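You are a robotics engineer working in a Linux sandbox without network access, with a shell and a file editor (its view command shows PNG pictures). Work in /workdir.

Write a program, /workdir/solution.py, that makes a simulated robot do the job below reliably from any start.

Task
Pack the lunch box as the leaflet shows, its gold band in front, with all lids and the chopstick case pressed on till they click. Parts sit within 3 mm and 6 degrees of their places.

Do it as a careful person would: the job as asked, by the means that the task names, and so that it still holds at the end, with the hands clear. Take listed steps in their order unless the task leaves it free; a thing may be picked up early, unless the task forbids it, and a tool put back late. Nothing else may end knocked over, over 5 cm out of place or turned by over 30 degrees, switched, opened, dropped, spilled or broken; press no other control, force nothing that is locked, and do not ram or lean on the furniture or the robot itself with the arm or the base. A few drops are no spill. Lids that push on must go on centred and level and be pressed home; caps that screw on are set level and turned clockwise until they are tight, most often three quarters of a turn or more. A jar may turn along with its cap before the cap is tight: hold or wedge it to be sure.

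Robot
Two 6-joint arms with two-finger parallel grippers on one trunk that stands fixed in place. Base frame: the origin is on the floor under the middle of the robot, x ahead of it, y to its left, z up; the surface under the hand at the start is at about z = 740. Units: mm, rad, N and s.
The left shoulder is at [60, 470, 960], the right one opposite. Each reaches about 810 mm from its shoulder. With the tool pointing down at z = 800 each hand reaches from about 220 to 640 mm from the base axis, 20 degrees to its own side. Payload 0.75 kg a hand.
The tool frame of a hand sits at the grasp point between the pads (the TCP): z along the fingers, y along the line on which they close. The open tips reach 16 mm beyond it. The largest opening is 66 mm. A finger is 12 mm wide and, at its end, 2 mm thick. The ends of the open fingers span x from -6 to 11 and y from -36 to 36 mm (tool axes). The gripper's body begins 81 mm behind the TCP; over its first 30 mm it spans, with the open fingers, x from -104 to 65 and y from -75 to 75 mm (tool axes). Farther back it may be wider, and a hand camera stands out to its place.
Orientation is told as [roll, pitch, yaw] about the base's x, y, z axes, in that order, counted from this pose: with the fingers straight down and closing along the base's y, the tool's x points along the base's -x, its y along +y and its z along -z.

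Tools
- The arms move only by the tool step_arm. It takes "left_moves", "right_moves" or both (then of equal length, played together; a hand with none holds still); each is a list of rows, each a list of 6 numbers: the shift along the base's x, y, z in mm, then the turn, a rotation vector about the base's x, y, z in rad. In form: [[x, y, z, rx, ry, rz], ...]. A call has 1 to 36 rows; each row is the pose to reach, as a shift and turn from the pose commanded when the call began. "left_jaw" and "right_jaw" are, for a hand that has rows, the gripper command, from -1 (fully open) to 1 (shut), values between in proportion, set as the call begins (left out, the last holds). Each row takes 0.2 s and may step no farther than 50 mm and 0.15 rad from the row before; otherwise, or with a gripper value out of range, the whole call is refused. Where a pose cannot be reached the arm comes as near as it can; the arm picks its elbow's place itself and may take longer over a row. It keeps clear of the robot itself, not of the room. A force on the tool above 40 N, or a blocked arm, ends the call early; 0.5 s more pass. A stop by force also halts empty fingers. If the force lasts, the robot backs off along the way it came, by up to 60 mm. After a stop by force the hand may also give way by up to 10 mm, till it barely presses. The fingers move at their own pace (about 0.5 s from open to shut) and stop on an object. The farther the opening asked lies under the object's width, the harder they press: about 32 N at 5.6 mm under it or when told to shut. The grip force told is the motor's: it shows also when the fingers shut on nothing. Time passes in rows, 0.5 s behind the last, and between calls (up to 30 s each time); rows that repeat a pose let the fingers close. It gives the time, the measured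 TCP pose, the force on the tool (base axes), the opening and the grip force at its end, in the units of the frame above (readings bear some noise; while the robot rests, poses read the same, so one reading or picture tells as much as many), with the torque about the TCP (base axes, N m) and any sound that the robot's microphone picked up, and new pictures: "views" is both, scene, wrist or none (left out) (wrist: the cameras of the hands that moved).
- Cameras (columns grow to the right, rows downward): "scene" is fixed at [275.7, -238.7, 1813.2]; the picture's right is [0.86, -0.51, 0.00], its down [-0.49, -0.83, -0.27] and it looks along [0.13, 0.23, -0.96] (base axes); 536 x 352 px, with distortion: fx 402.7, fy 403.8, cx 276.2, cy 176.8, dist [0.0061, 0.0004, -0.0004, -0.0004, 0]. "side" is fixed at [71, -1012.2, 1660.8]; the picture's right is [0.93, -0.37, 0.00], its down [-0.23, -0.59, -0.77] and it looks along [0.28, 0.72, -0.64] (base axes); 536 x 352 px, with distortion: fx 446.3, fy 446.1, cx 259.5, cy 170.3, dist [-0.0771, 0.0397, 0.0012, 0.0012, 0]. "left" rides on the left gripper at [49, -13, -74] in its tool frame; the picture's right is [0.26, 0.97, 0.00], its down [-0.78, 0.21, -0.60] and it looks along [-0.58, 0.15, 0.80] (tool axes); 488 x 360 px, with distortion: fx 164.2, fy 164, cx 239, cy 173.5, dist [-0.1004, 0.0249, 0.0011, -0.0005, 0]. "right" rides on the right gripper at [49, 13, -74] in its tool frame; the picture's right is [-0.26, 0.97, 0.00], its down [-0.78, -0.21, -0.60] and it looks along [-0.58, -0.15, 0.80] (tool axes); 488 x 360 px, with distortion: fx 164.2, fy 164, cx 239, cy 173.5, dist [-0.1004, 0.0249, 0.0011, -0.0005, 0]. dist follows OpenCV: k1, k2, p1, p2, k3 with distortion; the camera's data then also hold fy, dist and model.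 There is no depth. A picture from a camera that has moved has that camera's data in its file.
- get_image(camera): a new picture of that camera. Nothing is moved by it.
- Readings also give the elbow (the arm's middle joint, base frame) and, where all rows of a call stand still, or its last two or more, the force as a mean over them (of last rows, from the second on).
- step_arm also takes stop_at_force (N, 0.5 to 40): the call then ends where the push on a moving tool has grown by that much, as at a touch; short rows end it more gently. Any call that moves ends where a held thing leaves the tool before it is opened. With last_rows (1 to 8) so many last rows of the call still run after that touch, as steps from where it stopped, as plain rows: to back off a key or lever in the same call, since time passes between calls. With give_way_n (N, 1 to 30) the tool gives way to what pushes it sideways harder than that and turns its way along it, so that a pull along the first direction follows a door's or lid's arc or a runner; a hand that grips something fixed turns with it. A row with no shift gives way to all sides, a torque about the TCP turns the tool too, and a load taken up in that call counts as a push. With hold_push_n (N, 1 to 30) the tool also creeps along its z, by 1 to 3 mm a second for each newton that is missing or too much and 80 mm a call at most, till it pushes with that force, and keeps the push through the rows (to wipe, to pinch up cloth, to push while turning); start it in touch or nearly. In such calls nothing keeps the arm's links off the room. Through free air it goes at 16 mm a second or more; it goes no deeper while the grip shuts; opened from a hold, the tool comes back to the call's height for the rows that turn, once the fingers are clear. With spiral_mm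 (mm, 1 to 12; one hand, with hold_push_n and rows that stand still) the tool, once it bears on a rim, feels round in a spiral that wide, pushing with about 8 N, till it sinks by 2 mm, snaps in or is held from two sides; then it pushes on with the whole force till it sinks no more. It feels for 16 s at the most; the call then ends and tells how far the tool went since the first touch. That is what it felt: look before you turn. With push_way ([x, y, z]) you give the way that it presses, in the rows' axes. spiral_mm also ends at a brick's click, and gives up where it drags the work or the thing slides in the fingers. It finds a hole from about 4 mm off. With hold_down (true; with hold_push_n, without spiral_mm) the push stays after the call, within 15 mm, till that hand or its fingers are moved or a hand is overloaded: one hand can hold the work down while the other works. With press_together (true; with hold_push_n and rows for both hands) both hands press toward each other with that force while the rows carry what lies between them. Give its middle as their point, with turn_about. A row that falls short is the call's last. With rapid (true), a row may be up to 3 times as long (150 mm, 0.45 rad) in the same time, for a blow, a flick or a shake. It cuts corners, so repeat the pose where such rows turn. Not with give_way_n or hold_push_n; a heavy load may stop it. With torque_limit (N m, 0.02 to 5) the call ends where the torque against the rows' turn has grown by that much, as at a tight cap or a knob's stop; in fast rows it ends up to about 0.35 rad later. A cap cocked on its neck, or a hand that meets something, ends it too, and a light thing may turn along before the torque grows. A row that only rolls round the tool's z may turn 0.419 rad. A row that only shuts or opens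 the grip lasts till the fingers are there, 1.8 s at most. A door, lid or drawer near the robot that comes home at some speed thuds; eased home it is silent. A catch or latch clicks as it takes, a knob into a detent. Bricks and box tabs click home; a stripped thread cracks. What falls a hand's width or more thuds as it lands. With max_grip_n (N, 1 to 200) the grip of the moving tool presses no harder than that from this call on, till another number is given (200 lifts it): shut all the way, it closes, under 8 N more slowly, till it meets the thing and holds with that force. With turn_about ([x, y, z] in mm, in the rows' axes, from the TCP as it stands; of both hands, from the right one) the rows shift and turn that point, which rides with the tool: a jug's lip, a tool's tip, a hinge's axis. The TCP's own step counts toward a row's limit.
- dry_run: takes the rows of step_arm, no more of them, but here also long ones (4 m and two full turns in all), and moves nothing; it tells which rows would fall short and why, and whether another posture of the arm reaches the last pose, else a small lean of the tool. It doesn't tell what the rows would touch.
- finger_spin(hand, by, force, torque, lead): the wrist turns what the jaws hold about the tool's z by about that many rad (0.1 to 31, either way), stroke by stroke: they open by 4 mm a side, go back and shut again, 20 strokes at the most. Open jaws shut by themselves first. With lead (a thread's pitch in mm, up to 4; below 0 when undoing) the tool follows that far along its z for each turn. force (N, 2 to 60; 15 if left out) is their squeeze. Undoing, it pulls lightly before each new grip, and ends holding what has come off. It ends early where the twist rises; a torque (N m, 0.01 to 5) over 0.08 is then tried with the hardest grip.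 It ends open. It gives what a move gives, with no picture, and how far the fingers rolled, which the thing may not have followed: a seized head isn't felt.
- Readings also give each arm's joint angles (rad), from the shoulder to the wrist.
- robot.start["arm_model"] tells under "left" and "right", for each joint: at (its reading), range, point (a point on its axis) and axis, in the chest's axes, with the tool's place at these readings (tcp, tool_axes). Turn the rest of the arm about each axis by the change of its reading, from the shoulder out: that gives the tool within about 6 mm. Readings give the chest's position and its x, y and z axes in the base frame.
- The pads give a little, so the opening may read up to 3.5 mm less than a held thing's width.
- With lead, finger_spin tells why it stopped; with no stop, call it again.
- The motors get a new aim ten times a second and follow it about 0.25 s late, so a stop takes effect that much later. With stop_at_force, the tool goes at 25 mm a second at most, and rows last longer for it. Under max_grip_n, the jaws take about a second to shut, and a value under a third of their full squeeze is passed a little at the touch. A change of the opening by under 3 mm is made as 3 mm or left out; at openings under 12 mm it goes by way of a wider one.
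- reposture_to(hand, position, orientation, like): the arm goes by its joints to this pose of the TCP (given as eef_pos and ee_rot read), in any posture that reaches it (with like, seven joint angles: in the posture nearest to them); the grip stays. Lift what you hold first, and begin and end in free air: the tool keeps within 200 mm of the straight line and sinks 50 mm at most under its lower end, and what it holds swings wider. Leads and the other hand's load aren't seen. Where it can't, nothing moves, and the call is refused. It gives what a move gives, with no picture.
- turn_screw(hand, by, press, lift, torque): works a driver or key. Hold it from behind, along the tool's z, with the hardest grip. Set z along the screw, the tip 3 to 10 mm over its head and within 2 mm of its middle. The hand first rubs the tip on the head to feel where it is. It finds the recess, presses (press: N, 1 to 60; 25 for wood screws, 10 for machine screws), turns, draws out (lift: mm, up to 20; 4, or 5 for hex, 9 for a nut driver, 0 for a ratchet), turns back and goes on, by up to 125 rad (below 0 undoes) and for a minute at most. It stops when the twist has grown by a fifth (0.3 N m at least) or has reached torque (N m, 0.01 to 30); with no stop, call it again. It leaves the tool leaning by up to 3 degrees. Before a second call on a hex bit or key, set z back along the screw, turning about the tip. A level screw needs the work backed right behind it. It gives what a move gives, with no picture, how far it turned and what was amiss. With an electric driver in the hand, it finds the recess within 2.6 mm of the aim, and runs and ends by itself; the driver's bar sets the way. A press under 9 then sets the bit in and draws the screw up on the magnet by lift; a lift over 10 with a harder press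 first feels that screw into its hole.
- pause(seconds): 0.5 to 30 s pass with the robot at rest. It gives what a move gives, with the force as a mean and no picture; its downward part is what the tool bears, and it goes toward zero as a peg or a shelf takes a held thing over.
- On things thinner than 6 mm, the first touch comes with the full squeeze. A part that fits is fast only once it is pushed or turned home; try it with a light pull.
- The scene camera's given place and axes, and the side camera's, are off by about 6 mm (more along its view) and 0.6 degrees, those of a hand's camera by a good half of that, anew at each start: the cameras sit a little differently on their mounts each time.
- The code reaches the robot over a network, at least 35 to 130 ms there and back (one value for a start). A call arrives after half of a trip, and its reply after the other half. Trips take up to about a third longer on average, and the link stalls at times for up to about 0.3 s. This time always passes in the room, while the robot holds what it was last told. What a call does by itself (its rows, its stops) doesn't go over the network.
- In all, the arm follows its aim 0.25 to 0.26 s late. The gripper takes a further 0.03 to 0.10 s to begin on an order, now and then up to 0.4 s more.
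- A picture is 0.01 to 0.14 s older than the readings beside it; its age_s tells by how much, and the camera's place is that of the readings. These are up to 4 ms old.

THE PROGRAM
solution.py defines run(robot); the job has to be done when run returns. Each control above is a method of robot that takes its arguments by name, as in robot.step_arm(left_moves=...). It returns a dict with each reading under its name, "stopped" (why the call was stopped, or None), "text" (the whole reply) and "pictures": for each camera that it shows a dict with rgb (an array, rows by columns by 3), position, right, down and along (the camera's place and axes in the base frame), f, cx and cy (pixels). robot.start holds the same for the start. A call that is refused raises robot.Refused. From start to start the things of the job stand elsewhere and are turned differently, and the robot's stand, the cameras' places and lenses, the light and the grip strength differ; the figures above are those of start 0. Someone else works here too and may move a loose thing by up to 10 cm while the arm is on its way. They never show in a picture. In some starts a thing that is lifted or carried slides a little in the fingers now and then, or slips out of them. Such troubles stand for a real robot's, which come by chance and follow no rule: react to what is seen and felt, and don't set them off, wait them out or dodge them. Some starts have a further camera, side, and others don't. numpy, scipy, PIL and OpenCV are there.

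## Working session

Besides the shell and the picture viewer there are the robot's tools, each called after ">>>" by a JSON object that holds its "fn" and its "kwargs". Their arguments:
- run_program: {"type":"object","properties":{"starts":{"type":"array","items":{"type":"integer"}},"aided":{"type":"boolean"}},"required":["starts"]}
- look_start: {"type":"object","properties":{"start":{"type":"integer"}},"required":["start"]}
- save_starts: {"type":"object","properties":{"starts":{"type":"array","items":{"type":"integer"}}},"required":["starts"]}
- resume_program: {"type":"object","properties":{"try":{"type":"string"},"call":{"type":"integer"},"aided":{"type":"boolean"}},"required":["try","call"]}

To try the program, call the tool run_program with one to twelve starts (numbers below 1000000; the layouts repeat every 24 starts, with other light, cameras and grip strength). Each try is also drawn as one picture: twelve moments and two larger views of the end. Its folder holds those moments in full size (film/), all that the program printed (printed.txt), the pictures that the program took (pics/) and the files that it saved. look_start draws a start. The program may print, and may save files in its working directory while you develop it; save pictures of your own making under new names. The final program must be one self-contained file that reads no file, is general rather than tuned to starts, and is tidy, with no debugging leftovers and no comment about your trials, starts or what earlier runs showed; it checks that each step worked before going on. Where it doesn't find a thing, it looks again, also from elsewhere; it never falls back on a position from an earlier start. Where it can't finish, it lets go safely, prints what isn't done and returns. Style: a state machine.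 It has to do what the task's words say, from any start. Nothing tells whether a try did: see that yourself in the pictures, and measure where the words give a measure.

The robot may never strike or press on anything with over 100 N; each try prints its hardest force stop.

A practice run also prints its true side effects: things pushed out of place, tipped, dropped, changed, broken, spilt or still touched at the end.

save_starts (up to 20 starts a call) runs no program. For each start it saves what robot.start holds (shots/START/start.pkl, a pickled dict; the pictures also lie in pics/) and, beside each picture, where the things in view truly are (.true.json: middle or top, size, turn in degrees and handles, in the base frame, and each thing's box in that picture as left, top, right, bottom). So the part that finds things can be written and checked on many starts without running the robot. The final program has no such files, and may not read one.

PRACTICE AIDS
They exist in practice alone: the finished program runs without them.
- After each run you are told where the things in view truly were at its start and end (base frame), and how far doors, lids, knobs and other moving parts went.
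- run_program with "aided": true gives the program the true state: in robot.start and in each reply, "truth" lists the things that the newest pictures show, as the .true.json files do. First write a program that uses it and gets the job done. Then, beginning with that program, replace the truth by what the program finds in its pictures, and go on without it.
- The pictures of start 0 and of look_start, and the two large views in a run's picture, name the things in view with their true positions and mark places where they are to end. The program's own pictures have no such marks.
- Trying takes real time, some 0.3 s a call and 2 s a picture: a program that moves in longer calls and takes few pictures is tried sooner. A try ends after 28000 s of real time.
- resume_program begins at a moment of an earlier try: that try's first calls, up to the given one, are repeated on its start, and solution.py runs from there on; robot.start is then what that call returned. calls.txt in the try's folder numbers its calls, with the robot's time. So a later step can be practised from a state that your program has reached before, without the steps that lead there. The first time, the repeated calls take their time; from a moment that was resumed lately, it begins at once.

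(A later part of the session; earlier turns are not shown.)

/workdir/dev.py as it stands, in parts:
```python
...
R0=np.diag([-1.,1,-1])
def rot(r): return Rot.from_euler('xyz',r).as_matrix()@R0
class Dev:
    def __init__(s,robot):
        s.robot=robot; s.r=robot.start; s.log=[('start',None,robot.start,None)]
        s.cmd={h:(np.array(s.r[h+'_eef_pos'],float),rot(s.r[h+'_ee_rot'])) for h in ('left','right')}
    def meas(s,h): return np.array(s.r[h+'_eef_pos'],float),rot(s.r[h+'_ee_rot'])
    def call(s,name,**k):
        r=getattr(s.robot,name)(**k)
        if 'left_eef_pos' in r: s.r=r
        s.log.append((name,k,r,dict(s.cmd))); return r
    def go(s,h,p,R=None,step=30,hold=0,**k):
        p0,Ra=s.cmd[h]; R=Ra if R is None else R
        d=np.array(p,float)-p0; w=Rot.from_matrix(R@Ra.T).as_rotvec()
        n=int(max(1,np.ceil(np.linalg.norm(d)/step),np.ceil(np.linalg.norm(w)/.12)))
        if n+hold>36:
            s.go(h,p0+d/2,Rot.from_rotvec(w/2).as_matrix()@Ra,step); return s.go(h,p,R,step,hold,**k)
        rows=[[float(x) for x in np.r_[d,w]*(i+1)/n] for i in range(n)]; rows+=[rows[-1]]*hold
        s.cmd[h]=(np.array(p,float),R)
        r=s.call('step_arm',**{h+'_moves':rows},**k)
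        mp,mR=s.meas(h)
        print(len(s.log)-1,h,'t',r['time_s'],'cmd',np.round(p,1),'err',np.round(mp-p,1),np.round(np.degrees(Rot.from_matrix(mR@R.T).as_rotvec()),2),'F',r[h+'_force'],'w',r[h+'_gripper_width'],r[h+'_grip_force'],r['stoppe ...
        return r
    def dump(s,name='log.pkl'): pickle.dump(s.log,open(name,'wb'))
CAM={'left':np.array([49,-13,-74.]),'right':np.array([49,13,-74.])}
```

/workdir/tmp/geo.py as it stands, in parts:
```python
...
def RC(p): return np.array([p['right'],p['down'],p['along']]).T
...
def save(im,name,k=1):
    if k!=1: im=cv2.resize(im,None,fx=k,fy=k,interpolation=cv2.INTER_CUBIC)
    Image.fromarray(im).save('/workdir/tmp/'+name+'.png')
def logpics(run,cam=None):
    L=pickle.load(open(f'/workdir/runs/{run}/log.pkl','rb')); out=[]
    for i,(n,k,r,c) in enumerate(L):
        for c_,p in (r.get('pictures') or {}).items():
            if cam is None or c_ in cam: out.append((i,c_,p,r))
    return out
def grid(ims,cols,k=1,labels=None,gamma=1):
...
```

View /workdir/tmp/a.png

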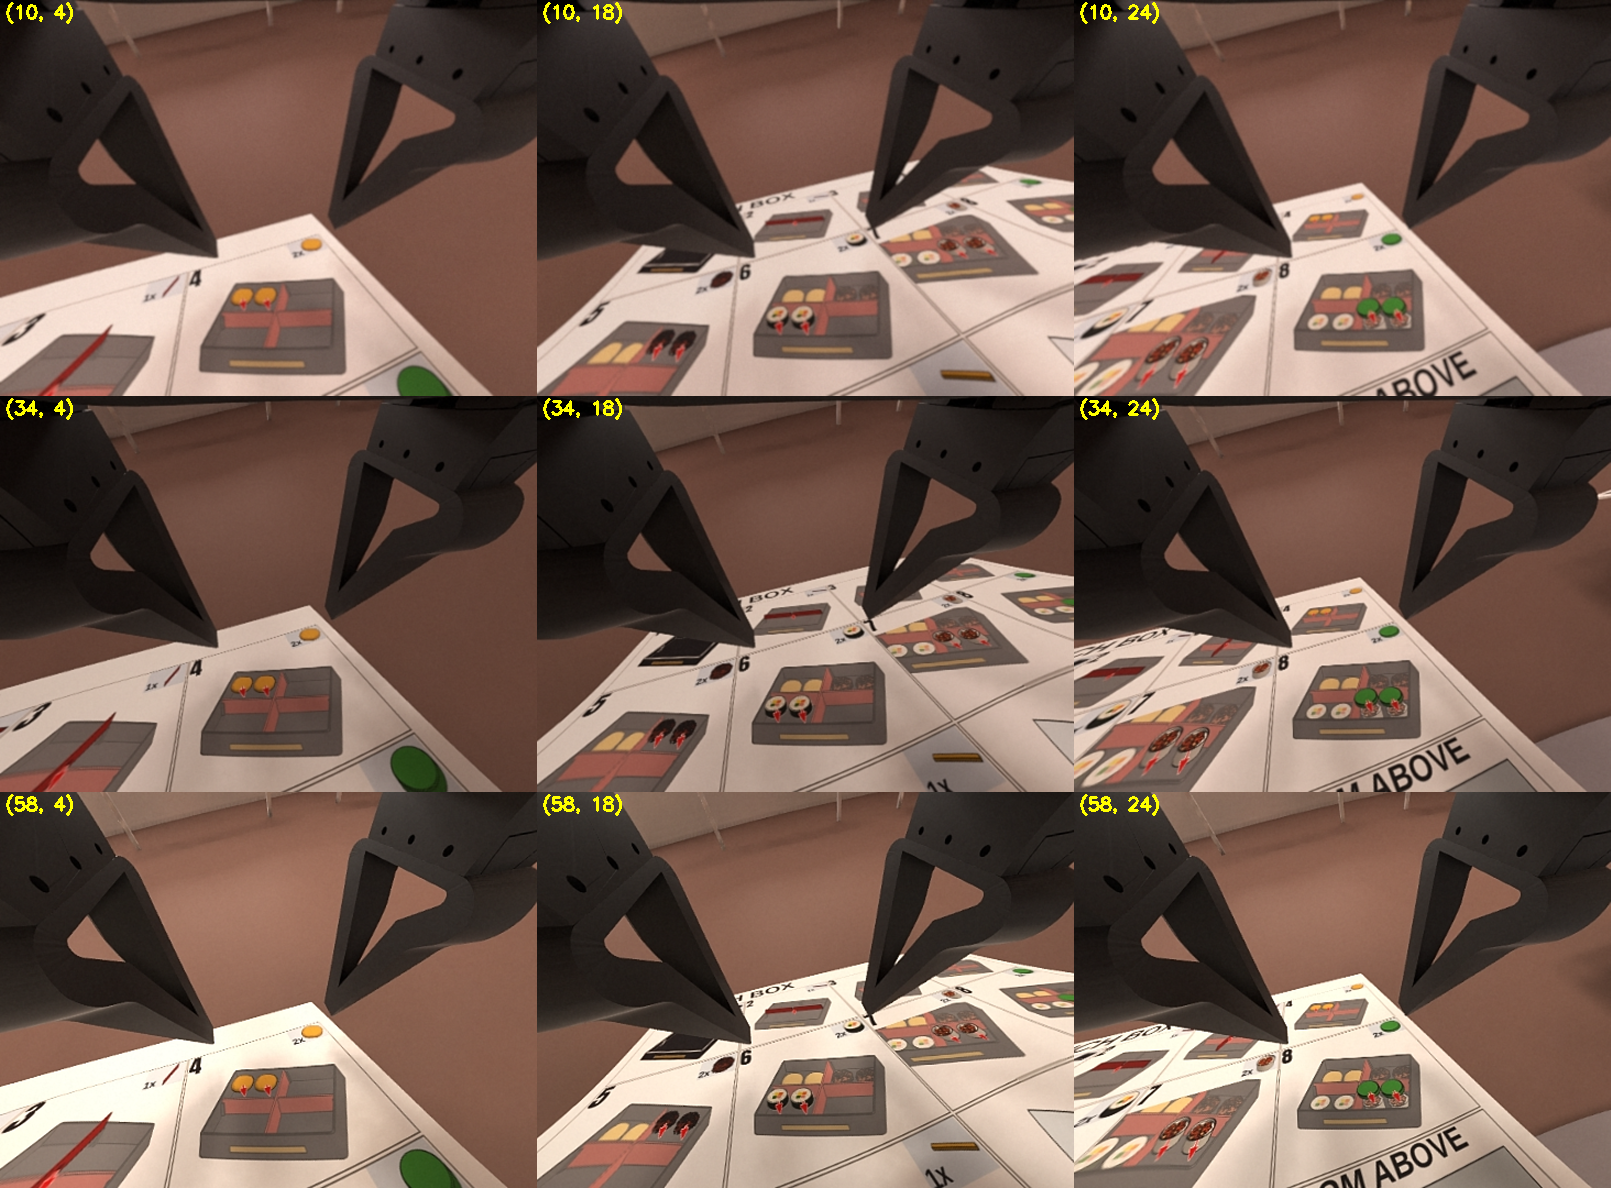

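```bash
cd /workdir/tmp; cat > stack.py <<'E'
from geo import *
BL=np.array([605,118,745.]);BR=np.array([649,-296,745.])
eu=(BR-BL)/np.linalg.norm(BR-BL); nx=np.array([-eu[1],eu[0],0]); ev=nx*.49+np.array([0,0,.872])
def proj(p,X):
    c=(X-p['position'])@RC(p); n=c[...,:2]/c[...,2:]
    k1,k2,p1,p2,k3=p['dist']; x,y=n[...,0],n[...,1]; r2=x*x+y*y; g=1+k1*r2+k2*r2*r2
    return np.stack([p['f']*(x*g+2*p1*x*y+p2*(r2+2*x*x))+p['cx'],p['fy']*(y*g+p1*(r2+2*y*y)+2*p2*x*y)+p['cy']],-1)
def rect(p,u0,v0,S,W,Hh,H=np.eye(3)):
    x,y=np.meshgrid(np.arange(W),np.arange(Hh)); q=np.stack([x,y,np.ones_like(x)],-1)@H.T; x=q[...,0]/q[...,2];y=q[...,1]/q[...,2]
    X=BL+(u0+(x-W/2)/S)[...,None]*eu+(v0-(y-Hh/2)/S)[...,None]*ev
    m=proj(p,X).astype(np.float32)
    return cv2.remap(p['rgb'],m[...,0],m[...,1],cv2.INTER_LANCZOS4)
pan={4:((360,222),(3,4,5)),3:((260,222),(6,7,8)),2:((160,222),(9,10,11)),6:((160,138),(16,17,18)),7:((260,138),(19,20,21)),8:((360,138),(22,23,24))}
for k,((u,v),idx) in pan.items():
    P=[p[2] for s in (58,34,10) for p in logpics(f'005_start{s}',('right',)) if p[0] in idx]
    P=[P[1]]+P[:1]+P[2:]
    S=3;W,Hh=330,300
    def g(im): 
        x=np.log(cv2.cvtColor(im,cv2.COLOR_RGB2GRAY).astype(np.float32)+10); return x-cv2.GaussianBlur(x,(0,0),25)
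    ref=rect(P[0],u,v-8,S,W,Hh); acc=[]
    for p in P:
        im=rect(p,u,v-8,S,W,Hh)
        r=cv2.matchTemplate(cv2.copyMakeBorder(g(im),30,30,30,30,0),g(ref)[70:-70,60:-60],cv2.TM_CCOEFF_NORMED); yy,xx=np.unravel_index(r.argmax(),r.shape)
        T=np.array([[1,0,xx-90],[0,1,yy-100],[0,0,1.]])
        im=rect(p,u,v-8,S,W,Hh,T)
        mask=np.zeros((Hh,W),np.uint8); mask[50:-40,30:-30]=1
        try: cc,H=cv2.findTransformECC(g(ref),g(im),np.eye(3,dtype=np.float32),cv2.MOTION_HOMOGRAPHY,(3,200,1e-6),mask,3)
        except Exception as e: print('x'); continue
        D=np.diag([1/5,1/5,1]); 
        im=rect(p,u,v-8,S,W*5,Hh*5,T@H@D) if False else None
        x=T@H.astype(float)@D
        xx,yy=np.meshgrid(np.arange(W*5),np.arange(Hh*5)); q=np.stack([xx,yy,np.ones_like(xx)],-1)@x.T; a=q[...,0]/q[...,2];b=q[...,1]/q[...,2]
        X=BL+(u+(a-W/2)/S)[...,None]*eu+(v-8-(b-Hh/2)/S)[...,None]*ev
        m=proj(p,X).astype(np.float32); im=cv2.remap(p['rgb'],m[...,0],m[...,1],cv2.INTER_LANCZOS4).astype(float)
        print(k,round(cc,3),end='; ')
        if cc>.93: acc.append(im/im[500:1000,400:1200].mean((0,1))*[150,135,125])
    M=np.mean(acc,0); M=M+1.0*(M-cv2.GaussianBlur(M,(0,0),7))
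    save(np.clip(M,0,255).astype(np.uint8),f'pan{k}')
E
python3 stack.py
```

```text
4 1.0; 4 0.864; 4 0.856; 4 0.883; 4 0.97; 4 0.858; 4 0.946; 4 0.978; 4 0.945; 3 1.0; 3 0.932; 3 0.931; 3 0.924; 3 0.973; 3 0.929; 3 0.948; 3 0.969; 3 0.945; 2 1.0; 2 0.909; 2 0.965; 2 0.91; 2 0.989; 2 0.93; 2 0.953; 2 0.954; 2 0.983; 6 1.0; 6 0.795; 6 0.921; 6 0.784; 6 0.941; 6 0.902; 6 0.691; 6 0.95; x
7 1.0; 7 0.826; 7 0.895; 7 0.836; 7 0.966; 7 0.911; 7 0.252; 7 0.901; 7 0.741; 8 1.0; 8 0.769; 8 0.979; 8 0.756; 8 0.911; 8 0.892; 8 0.9; 8 0.813; 8 0.81; 
```

View /workdir/tmp/pan8.png

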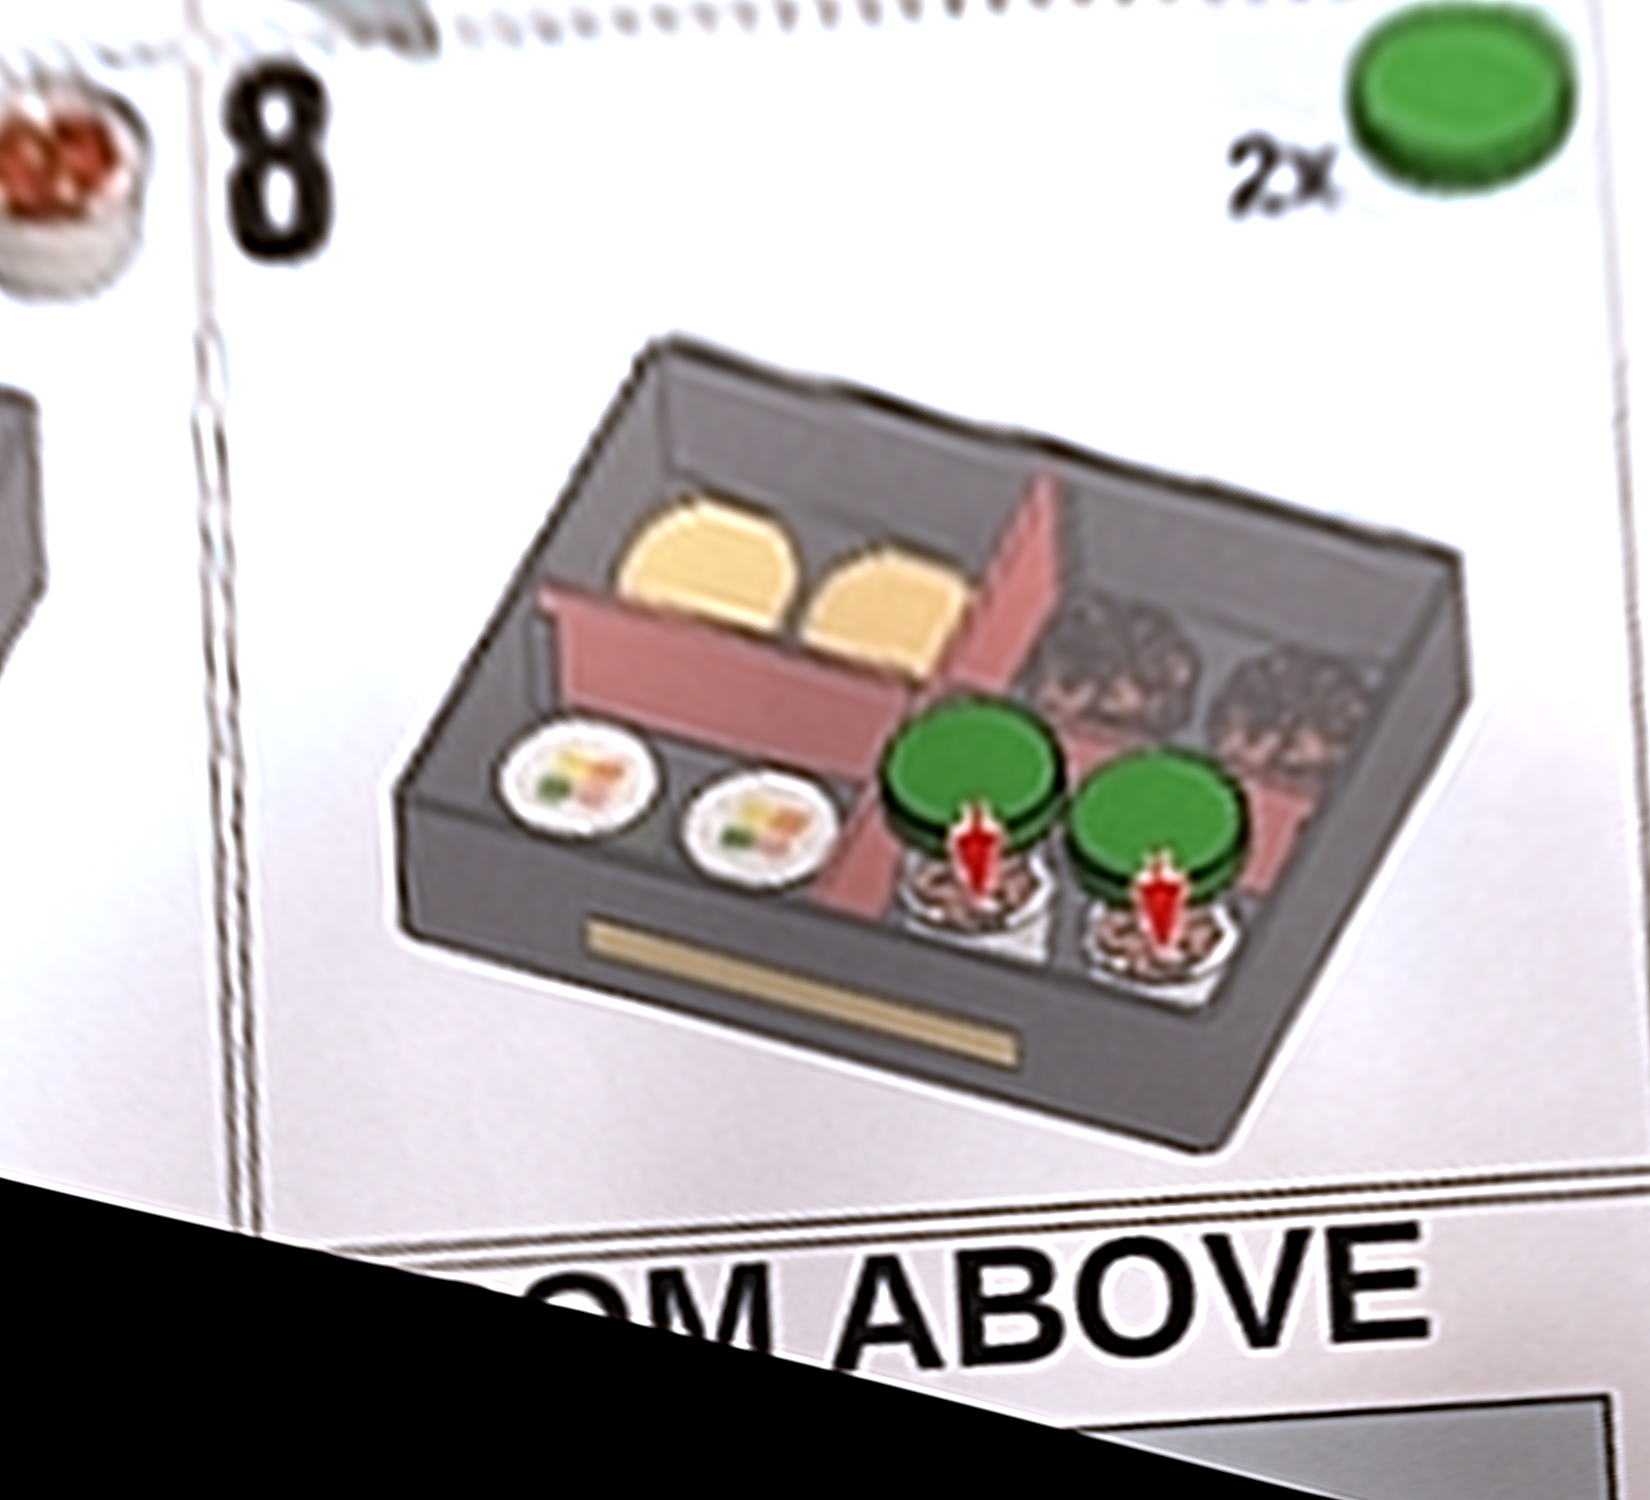

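View /workdir/tmp/pan7.png

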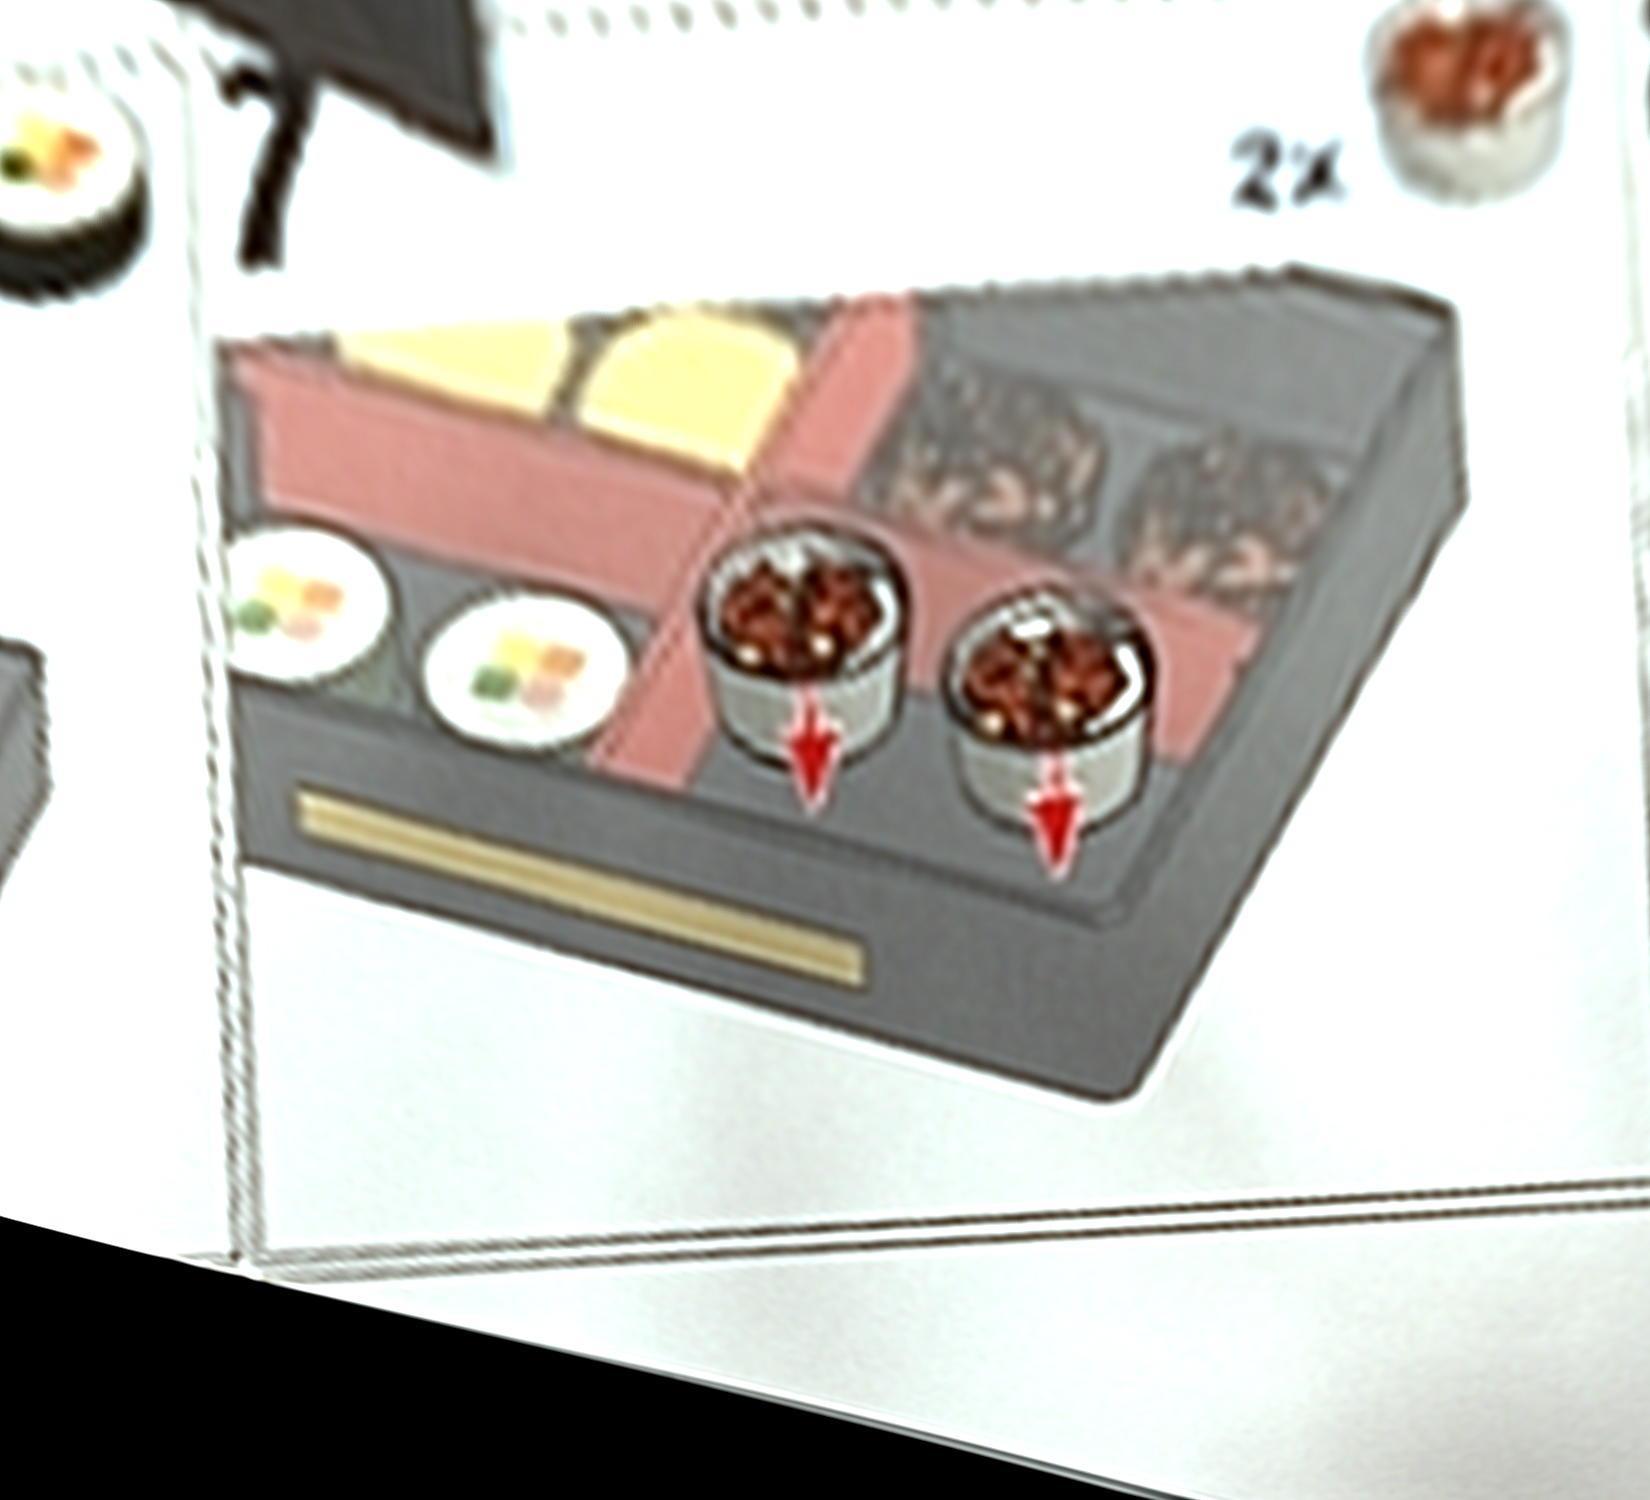

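View /workdir/tmp/pan4.png

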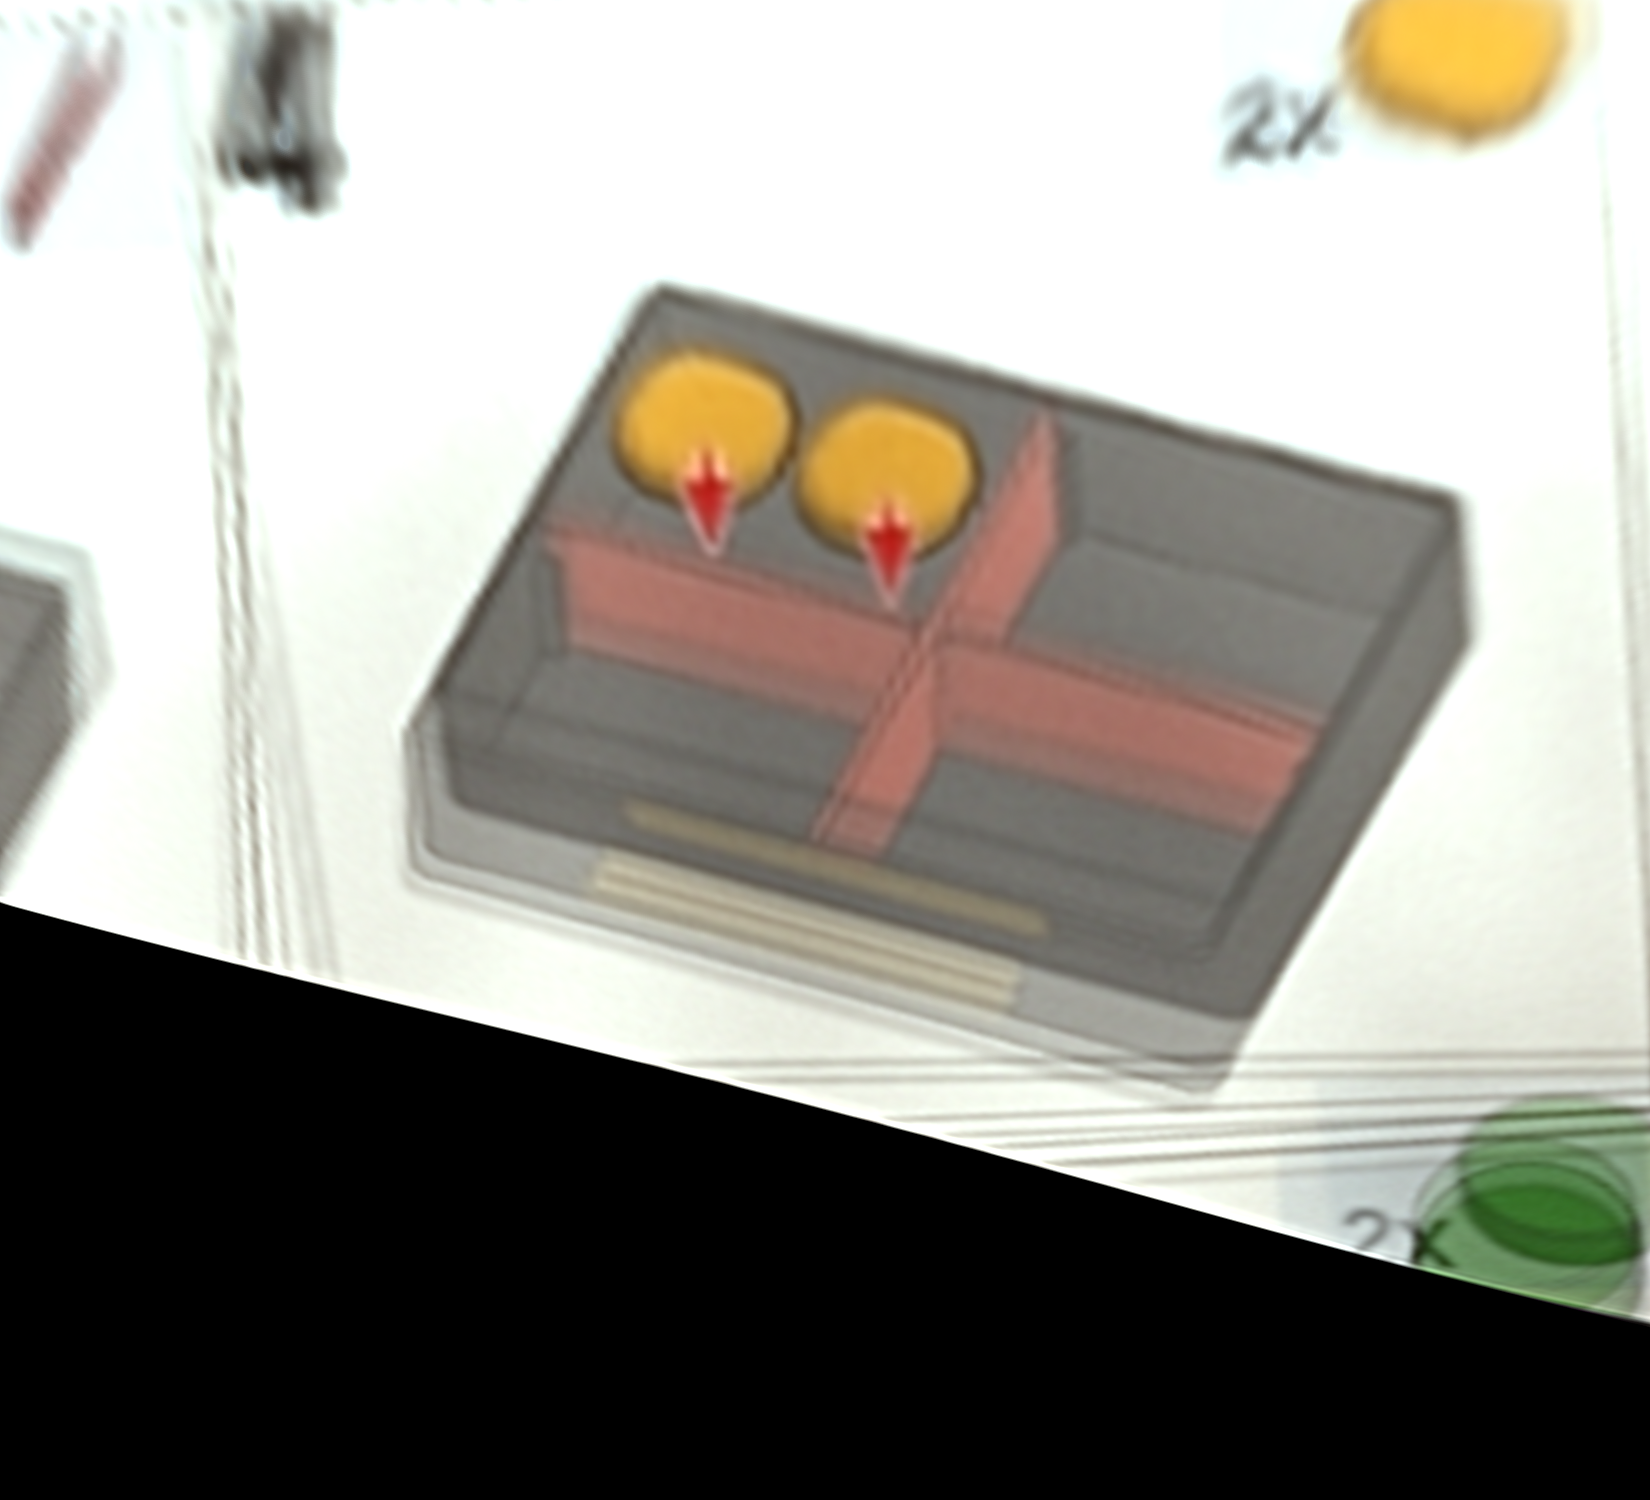

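```bash
cd /workdir/tmp; cat > fitleaf.py <<'E'
from geo import *
import re
src=open('stack.py').read().split('pan={')[0]; exec(src)
from scipy.ndimage import map_coordinates as mc
from scipy.optimize import least_squares
def image(s,i,u,v):
    p=[p[2] for p in logpics(f'005_start{s}',('right',)) if p[0]==i][0]
    return rect(p,u,v-8,15,1650,1500).astype(float)
def P(c,X):
    X=np.atleast_2d(X); q=X@c[:6].reshape(3,2)+c[6:8]; w=1+(q-[900,750])@c[8:10]*1e-4
    return (q-[900,750])/w[:,None]+[900,750]
a,b,h=114,86.5,54
lines=[((-a,b,h),(a,b,h)),((-a,-b,h),(-a,b,h)),((-a,-b,0),(a,-b,0)),((a,-b,0),(a,b,0))]
r=3; k=r*(1-np.cos(np.radians(20))); m=r*(1-np.sin(np.radians(20)))
lines+=[((-a+k,-b+m,0),(-a+k,-b+m,h)),((a-k,b-m,0),(a-k,b-m,h))]
def fit(im,c):
    g=im.mean(2)
    for rng in (40,25,12,12):
        X=[];Q=[];N=[]
        for A,B in lines:
            t=np.linspace(.15,.85,40)[:,None]; x=np.array(A)*(1-t)+np.array(B)*t; q=P(c,x); d=q[-1]-q[0]; n=np.array([-d[1],d[0]])/np.linalg.norm(d)
            if n@(q[0]-P(c,[0,0,27])[0])<0:n=-n
            s=np.arange(-rng,rng+.1,.5); pr=mc(g,[q[:,1,None]+s*n[1],q[:,0,None]+s*n[0]],order=1)
            j=np.gradient(cv2.GaussianBlur(pr,(9,3),2),axis=1).argmax(1)
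            X+=list(x);Q+=list(q+s[j][:,None]*n);N+=[n]*40
        X,Q,N=map(np.array,(X,Q,N))
        c=least_squares(lambda c:((P(c,X)-Q)*N).sum(1)+GROW,c,loss='soft_l1').x
    return c
def inv(c,uv,z): return least_squares(lambda x:P(c,[x[0],x[1],z])[0]-uv,[0,0]).x
def blobs(mask,n):
    mask=cv2.morphologyEx(mask.astype(np.uint8),cv2.MORPH_OPEN,np.ones((15,15)))
    cs=[c for c in cv2.findContours(mask,0,1)[0] if 9000<cv2.contourArea(c)<30000]
    return cs
for GROW in (2,5):
  print('GROW',GROW)
  for s,i in ((58,23),(58,24),(34,23),(34,24),(10,23)):
    im=image(s,i,360,138)
    ref=np.array(Image.open('pan8.png')).astype(np.float32).mean(2)
    rr=cv2.matchTemplate(cv2.copyMakeBorder(im.mean(2).astype(np.float32),200,200,200,200,cv2.BORDER_REPLICATE),ref[400:1100,450:1400],cv2.TM_CCOEFF_NORMED); yy,xx=np.unravel_index(rr.argmax(),rr.shape)
    c=np.array([3.55,.97,1.5,-2.6,-.2,-2.6,940+xx-650,815+yy-600,0,0])
    c=fit(im,c)
    w=im.min(2); t=(np.percentile(w[int(c[7])-150:int(c[7])+50,int(c[6])-450:int(c[6])-100],90)+np.percentile(w[int(c[7])-150:int(c[7])+50,int(c[6])-450:int(c[6])-100],20))/2
    out=[]
    for cn in blobs(w>t,2):
        e=cv2.fitEllipse(cv2.convexHull(cn)); out.append(np.round(inv(c,e[0],27),1))
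    print(s,i,np.round(c,2),out)
    if (s,i)==(58,23):
        c8=c; v=np.clip(im,0,255).astype(np.uint8).copy()
  print('cups',[np.round(inv(c8,q,32),1) for q in ((980,882),(1162,935))])
np.save('c8.npy',c8)
E
python3 fitleaf.py
```

```text
GROW 2
58 23 [ 3.5800e+00  9.9000e-01  1.5000e+00 -2.6800e+00 -1.3000e-01 -2.5800e+00
  9.3502e+02  8.1420e+02 -5.0000e-02 -1.0000e-01] []
58 24 [ 3.6300e+00  9.9000e-01  1.5100e+00 -2.7000e+00 -1.1000e-01 -2.6100e+00
  9.1327e+02  8.0735e+02 -6.0000e-02 -1.3000e-01] []
34 23 [ 3.5000e+00  9.6000e-01  1.4700e+00 -2.6400e+00 -1.6000e-01 -2.4800e+00
  9.7168e+02  7.9137e+02 -1.0000e-02 -4.0000e-02] []
34 24 [ 3.5400e+00  9.7000e-01  1.4800e+00 -2.6800e+00 -1.6000e-01 -2.5400e+00
  9.2789e+02  7.8411e+02  1.0000e-02 -5.0000e-02] []
10 23 [ 3.4000e+00  9.6000e-01  1.4300e+00 -2.5500e+00 -9.0000e-02 -2.4100e+00
  9.9440e+02  8.6293e+02 -6.0000e-02 -1.6000e-01] []
cups [array([ 32.2, -44.2]), array([ 83.3, -45.1])]
GROW 5
58 23 [ 3.5600e+00  9.7000e-01  1.4900e+00 -2.6600e+00 -1.4000e-01 -2.5600e+00
  9.3392e+02  8.1267e+02 -1.1000e-01 -1.6000e-01] []
58 24 [ 3.6100e+00  9.9000e-01  1.5000e+00 -2.6800e+00 -1.1000e-01 -2.5600e+00
  9.1256e+02  8.0613e+02 -9.0000e-02 -1.4000e-01] []
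34 23 [ 3.4800e+00  9.5000e-01  1.4600e+00 -2.6300e+00 -1.5000e-01 -2.4300e+00
  9.7220e+02  7.9035e+02  2.0000e-02 -1.0000e-02] []
34 24 [ 3.5200e+00  9.7000e-01  1.4800e+00 -2.6700e+00 -1.5000e-01 -2.4900e+00
  9.2744e+02  7.8253e+02 -1.0000e-02 -7.0000e-02] []
10 23 [ 3.3800e+00  9.6000e-01  1.4300e+00 -2.5300e+00 -9.0000e-02 -2.3600e+00
  9.9546e+02  8.6186e+02 -2.0000e-02 -1.5000e-01] []
cups [array([ 32.8, -44.8]), array([ 84. , -45.8])]
```

```bash
cd /workdir/tmp; sed -i 's/cv2.findContours(mask,0,1)/cv2.findContours(mask,1,1)/; s/print(s,i,np.round(c,2),out)/print(s,i,out)/; s/for GROW in (2,5)/for GROW in (3,)/' fitleaf.py; cat >> fitleaf.py <<'E'
def draw(im,c,items):
    v=np.clip(im*1.3,0,255).astype(np.uint8).copy()
    for A,B in lines+[((-109,-2,50),(109,-2,50)),((2,-81,50),(2,81,50)),((-110,-82.5,54),(110,-82.5,54))]:
        q=P(c,np.array([A,B])); cv2.line(v,tuple((q[0]*16).astype(int)),tuple((q[1]*16).astype(int)),(0,255,255),1,16,4)
    t=np.linspace(0,2*np.pi,60)
    for x,y,z,r in items:
        q=P(c,np.c_[x+r*np.cos(t),y+r*np.sin(t),z+0*t]); cv2.polylines(v,[(q*16).astype(np.int32)],True,(0,0,255),1,16,4)
    return v[280:1200,330:1550]
ims=[]
im=image(58,23,360,138)
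ims.append(draw(im,c8,[(-81,-43,27,22),(-30,-43,27,22),(30,-43,32,20.5),(81,-43,32,20.5)]))
for (s,i,u,v_,c0) in ((58,4,360,222,(938,760)),(58,17,160,138,(935,815))):
    im=image(s,i,u,v_); c=c8.copy(); c[6:8]=c0; c=fit(im,c); 
    # horizontal picture coordinate (across the drawing's vertical) of coloured blobs
    R,G,B=im.transpose(2,0,1)
    m=(R-B>.25*R)&(G>.55*R) if i==4 else (R-B>.3*R)&(G>.62*R)
    for cn in blobs(m,2):
        pts=np.array([inv(c,q,0) for q in cn[::6,0]]); d=np.array([np.cos(np.radians(20)),np.sin(np.radians(20))])
        zz=inv(c,P(c,[0,0,20])[0],0); d=np.array([zz[1],-zz[0]])/np.linalg.norm(zz)
        w=pts@d; print(i,'dir',np.round(d,3),'extent',w.min().round(1),w.max().round(1),'x if y=43:',((w.min()+w.max())/2-43*d[1])/d[0])
    ims.append(draw(im,c,[(x,43,z,r) for x in (-81,-30) for z,r in ((17,22),(27,15))]+[(x,43,z,r) for x in (81,30) for z,r in ((20,20.5),(31,14))]))
save(grid(ims[::2],1,.9),'a')
E
python3 fitleaf.py
```

```text
GROW 3
58 23 [array([-29.8, -42.5]), array([-81. , -42.2]), array([-242.5,  134.4])]
58 24 [array([-29.9, -42.4]), array([-81.3, -42.2]), array([-240.8,  133.7])]
34 23 [array([-30.8, -42.1]), array([-81.6, -42.2]), array([-291.2,  103.5]), array([-239. ,  129.9])]
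34 24 [array([-30.6, -42.4]), array([-81.8, -42.5]), array([-239.4,  129.4])]
10 23 [array([-30.5, -42.4]), array([-81.4, -42.5]), array([-296.1,  104.7]), array([-241.2,  131.8])]
cups [array([ 32.9, -44.7]), array([ 83.9, -45.7])]
4 dir [0.91  0.414] extent 117.8 177.1 x if y=43: 142.4463673556625
4 dir [0.91  0.414] extent -93.6 20.7 x if y=43: -59.586723740718725
4 dir [0.91  0.414] extent 113.8 175.4 x if y=43: 139.31136906742293
17 dir [0.903 0.429] extent -93.4 18.0 x if y=43: -62.156967291086644
17 dir [0.903 0.429] extent 128.0 174.0 x if y=43: 146.6954788515287
```

View /workdir/tmp/a.png

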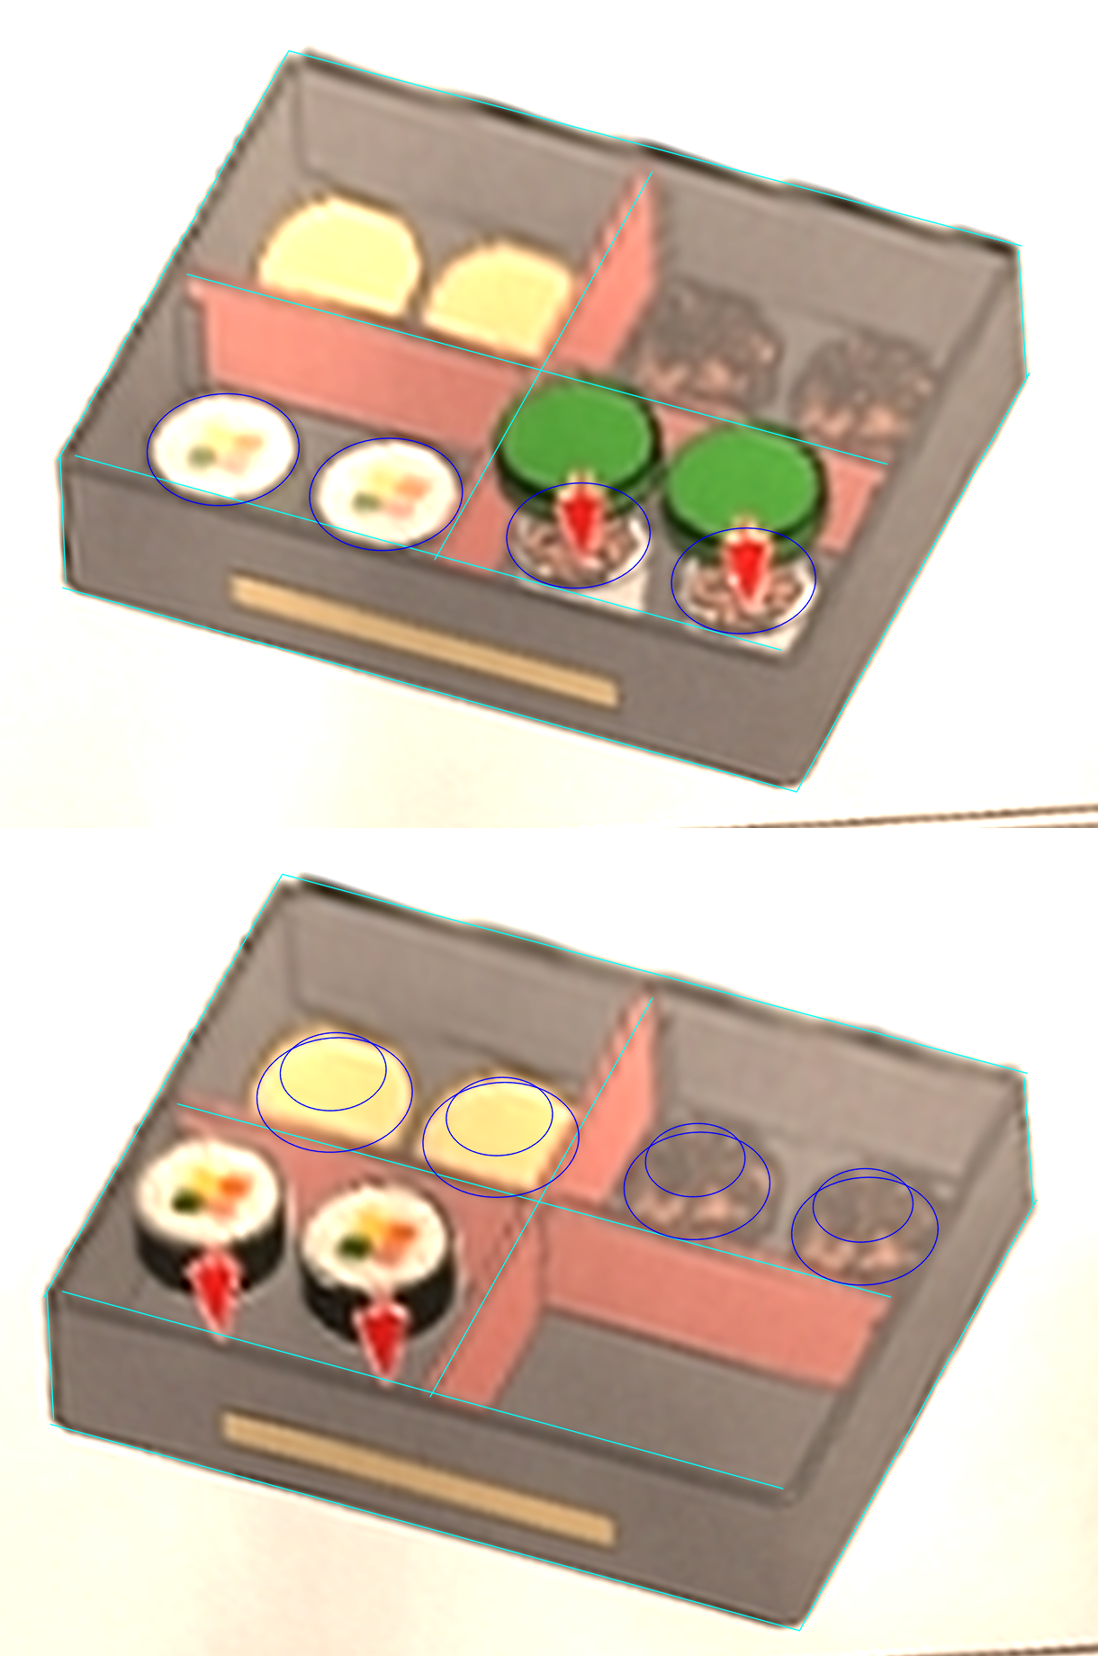

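```bash
cd /workdir
sed -i "s/^        print(len(s.log)-1,h,/        if s.verbose: print(len(s.log)-1,h,/; s/^class Dev:/class Dev:\n    verbose=True/" dev.py
cat > solution.py <<'E'
import sys; sys.path.insert(0,'/workdir')
from dev import *
def run(robot):
    d=Dev(robot); d.verbose=False
    BL=np.array([605,118,745.]);BR=np.array([649,-296,745.])
    eu=(BR-BL)/np.linalg.norm(BR-BL); nx=np.array([-eu[1],eu[0],0]); ev=nx*.49+np.array([0,0,.872]); n=np.cross(ev,eu)
    if n[0]<0:n=-n
    yaw=np.arctan2(nx[1],nx[0])
    d.go('right',[300,-380,1000],rot([0,0,0]))
    def look(h,u,v,pitch,clear):
        R=Rot.from_euler('z',yaw).as_matrix()@Rot.from_euler('y',-np.radians(pitch)).as_matrix()@R0
        a=np.radians(6 if pitch>75 else 15)
        vd=R@np.array([-np.sin(a),0,np.cos(a)])
        P=BL+u*eu+v*ev
        depth=(R@(np.array([11,0,16.])-CAM[h]))@n+clear
        c=P-vd*depth/(vd@n)
        return c-R@CAM[h],R
    h='left'
    p,R=look(h,60,170,80,70); d.go(h,p,R,views='wrist')
    for du,dv,cl in ((0,0,24),(6,4,16),(-5,8,16)):
        p,R=look(h,60+du,150+dv,85,cl); d.go(h,p,R,views='wrist')
    d.go(h,[560,100,950],rot([0,-.6,0]))
    d.go(h,[330,330,1000],rot([0,0,0]))
    d.go('right',[400,-122,930],rot([0,0,0]))
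    for j in (-1,-.5,0,.5,.85,1,-1):
        d.go('right',d.cmd['right'][0],hold=4,right_jaw=j,views='wrist')
    d.verbose=True
    d.go('right',[423,-234,850],rot([0,0,0]),right_jaw=0,views='wrist')
    d.go('right',[423,-234,785],views='wrist')
    d.go('right',[423,-234,785],hold=4,right_jaw=1,views='wrist')
    d.go('right',[493,-234,788],step=8,views='both')
    d.go('right',[493,-234,788],hold=3,right_jaw=0,views='wrist')
    d.go('right',[493,-234,900],views='both')
    d.dump()
E
```

```text
(no output)
```

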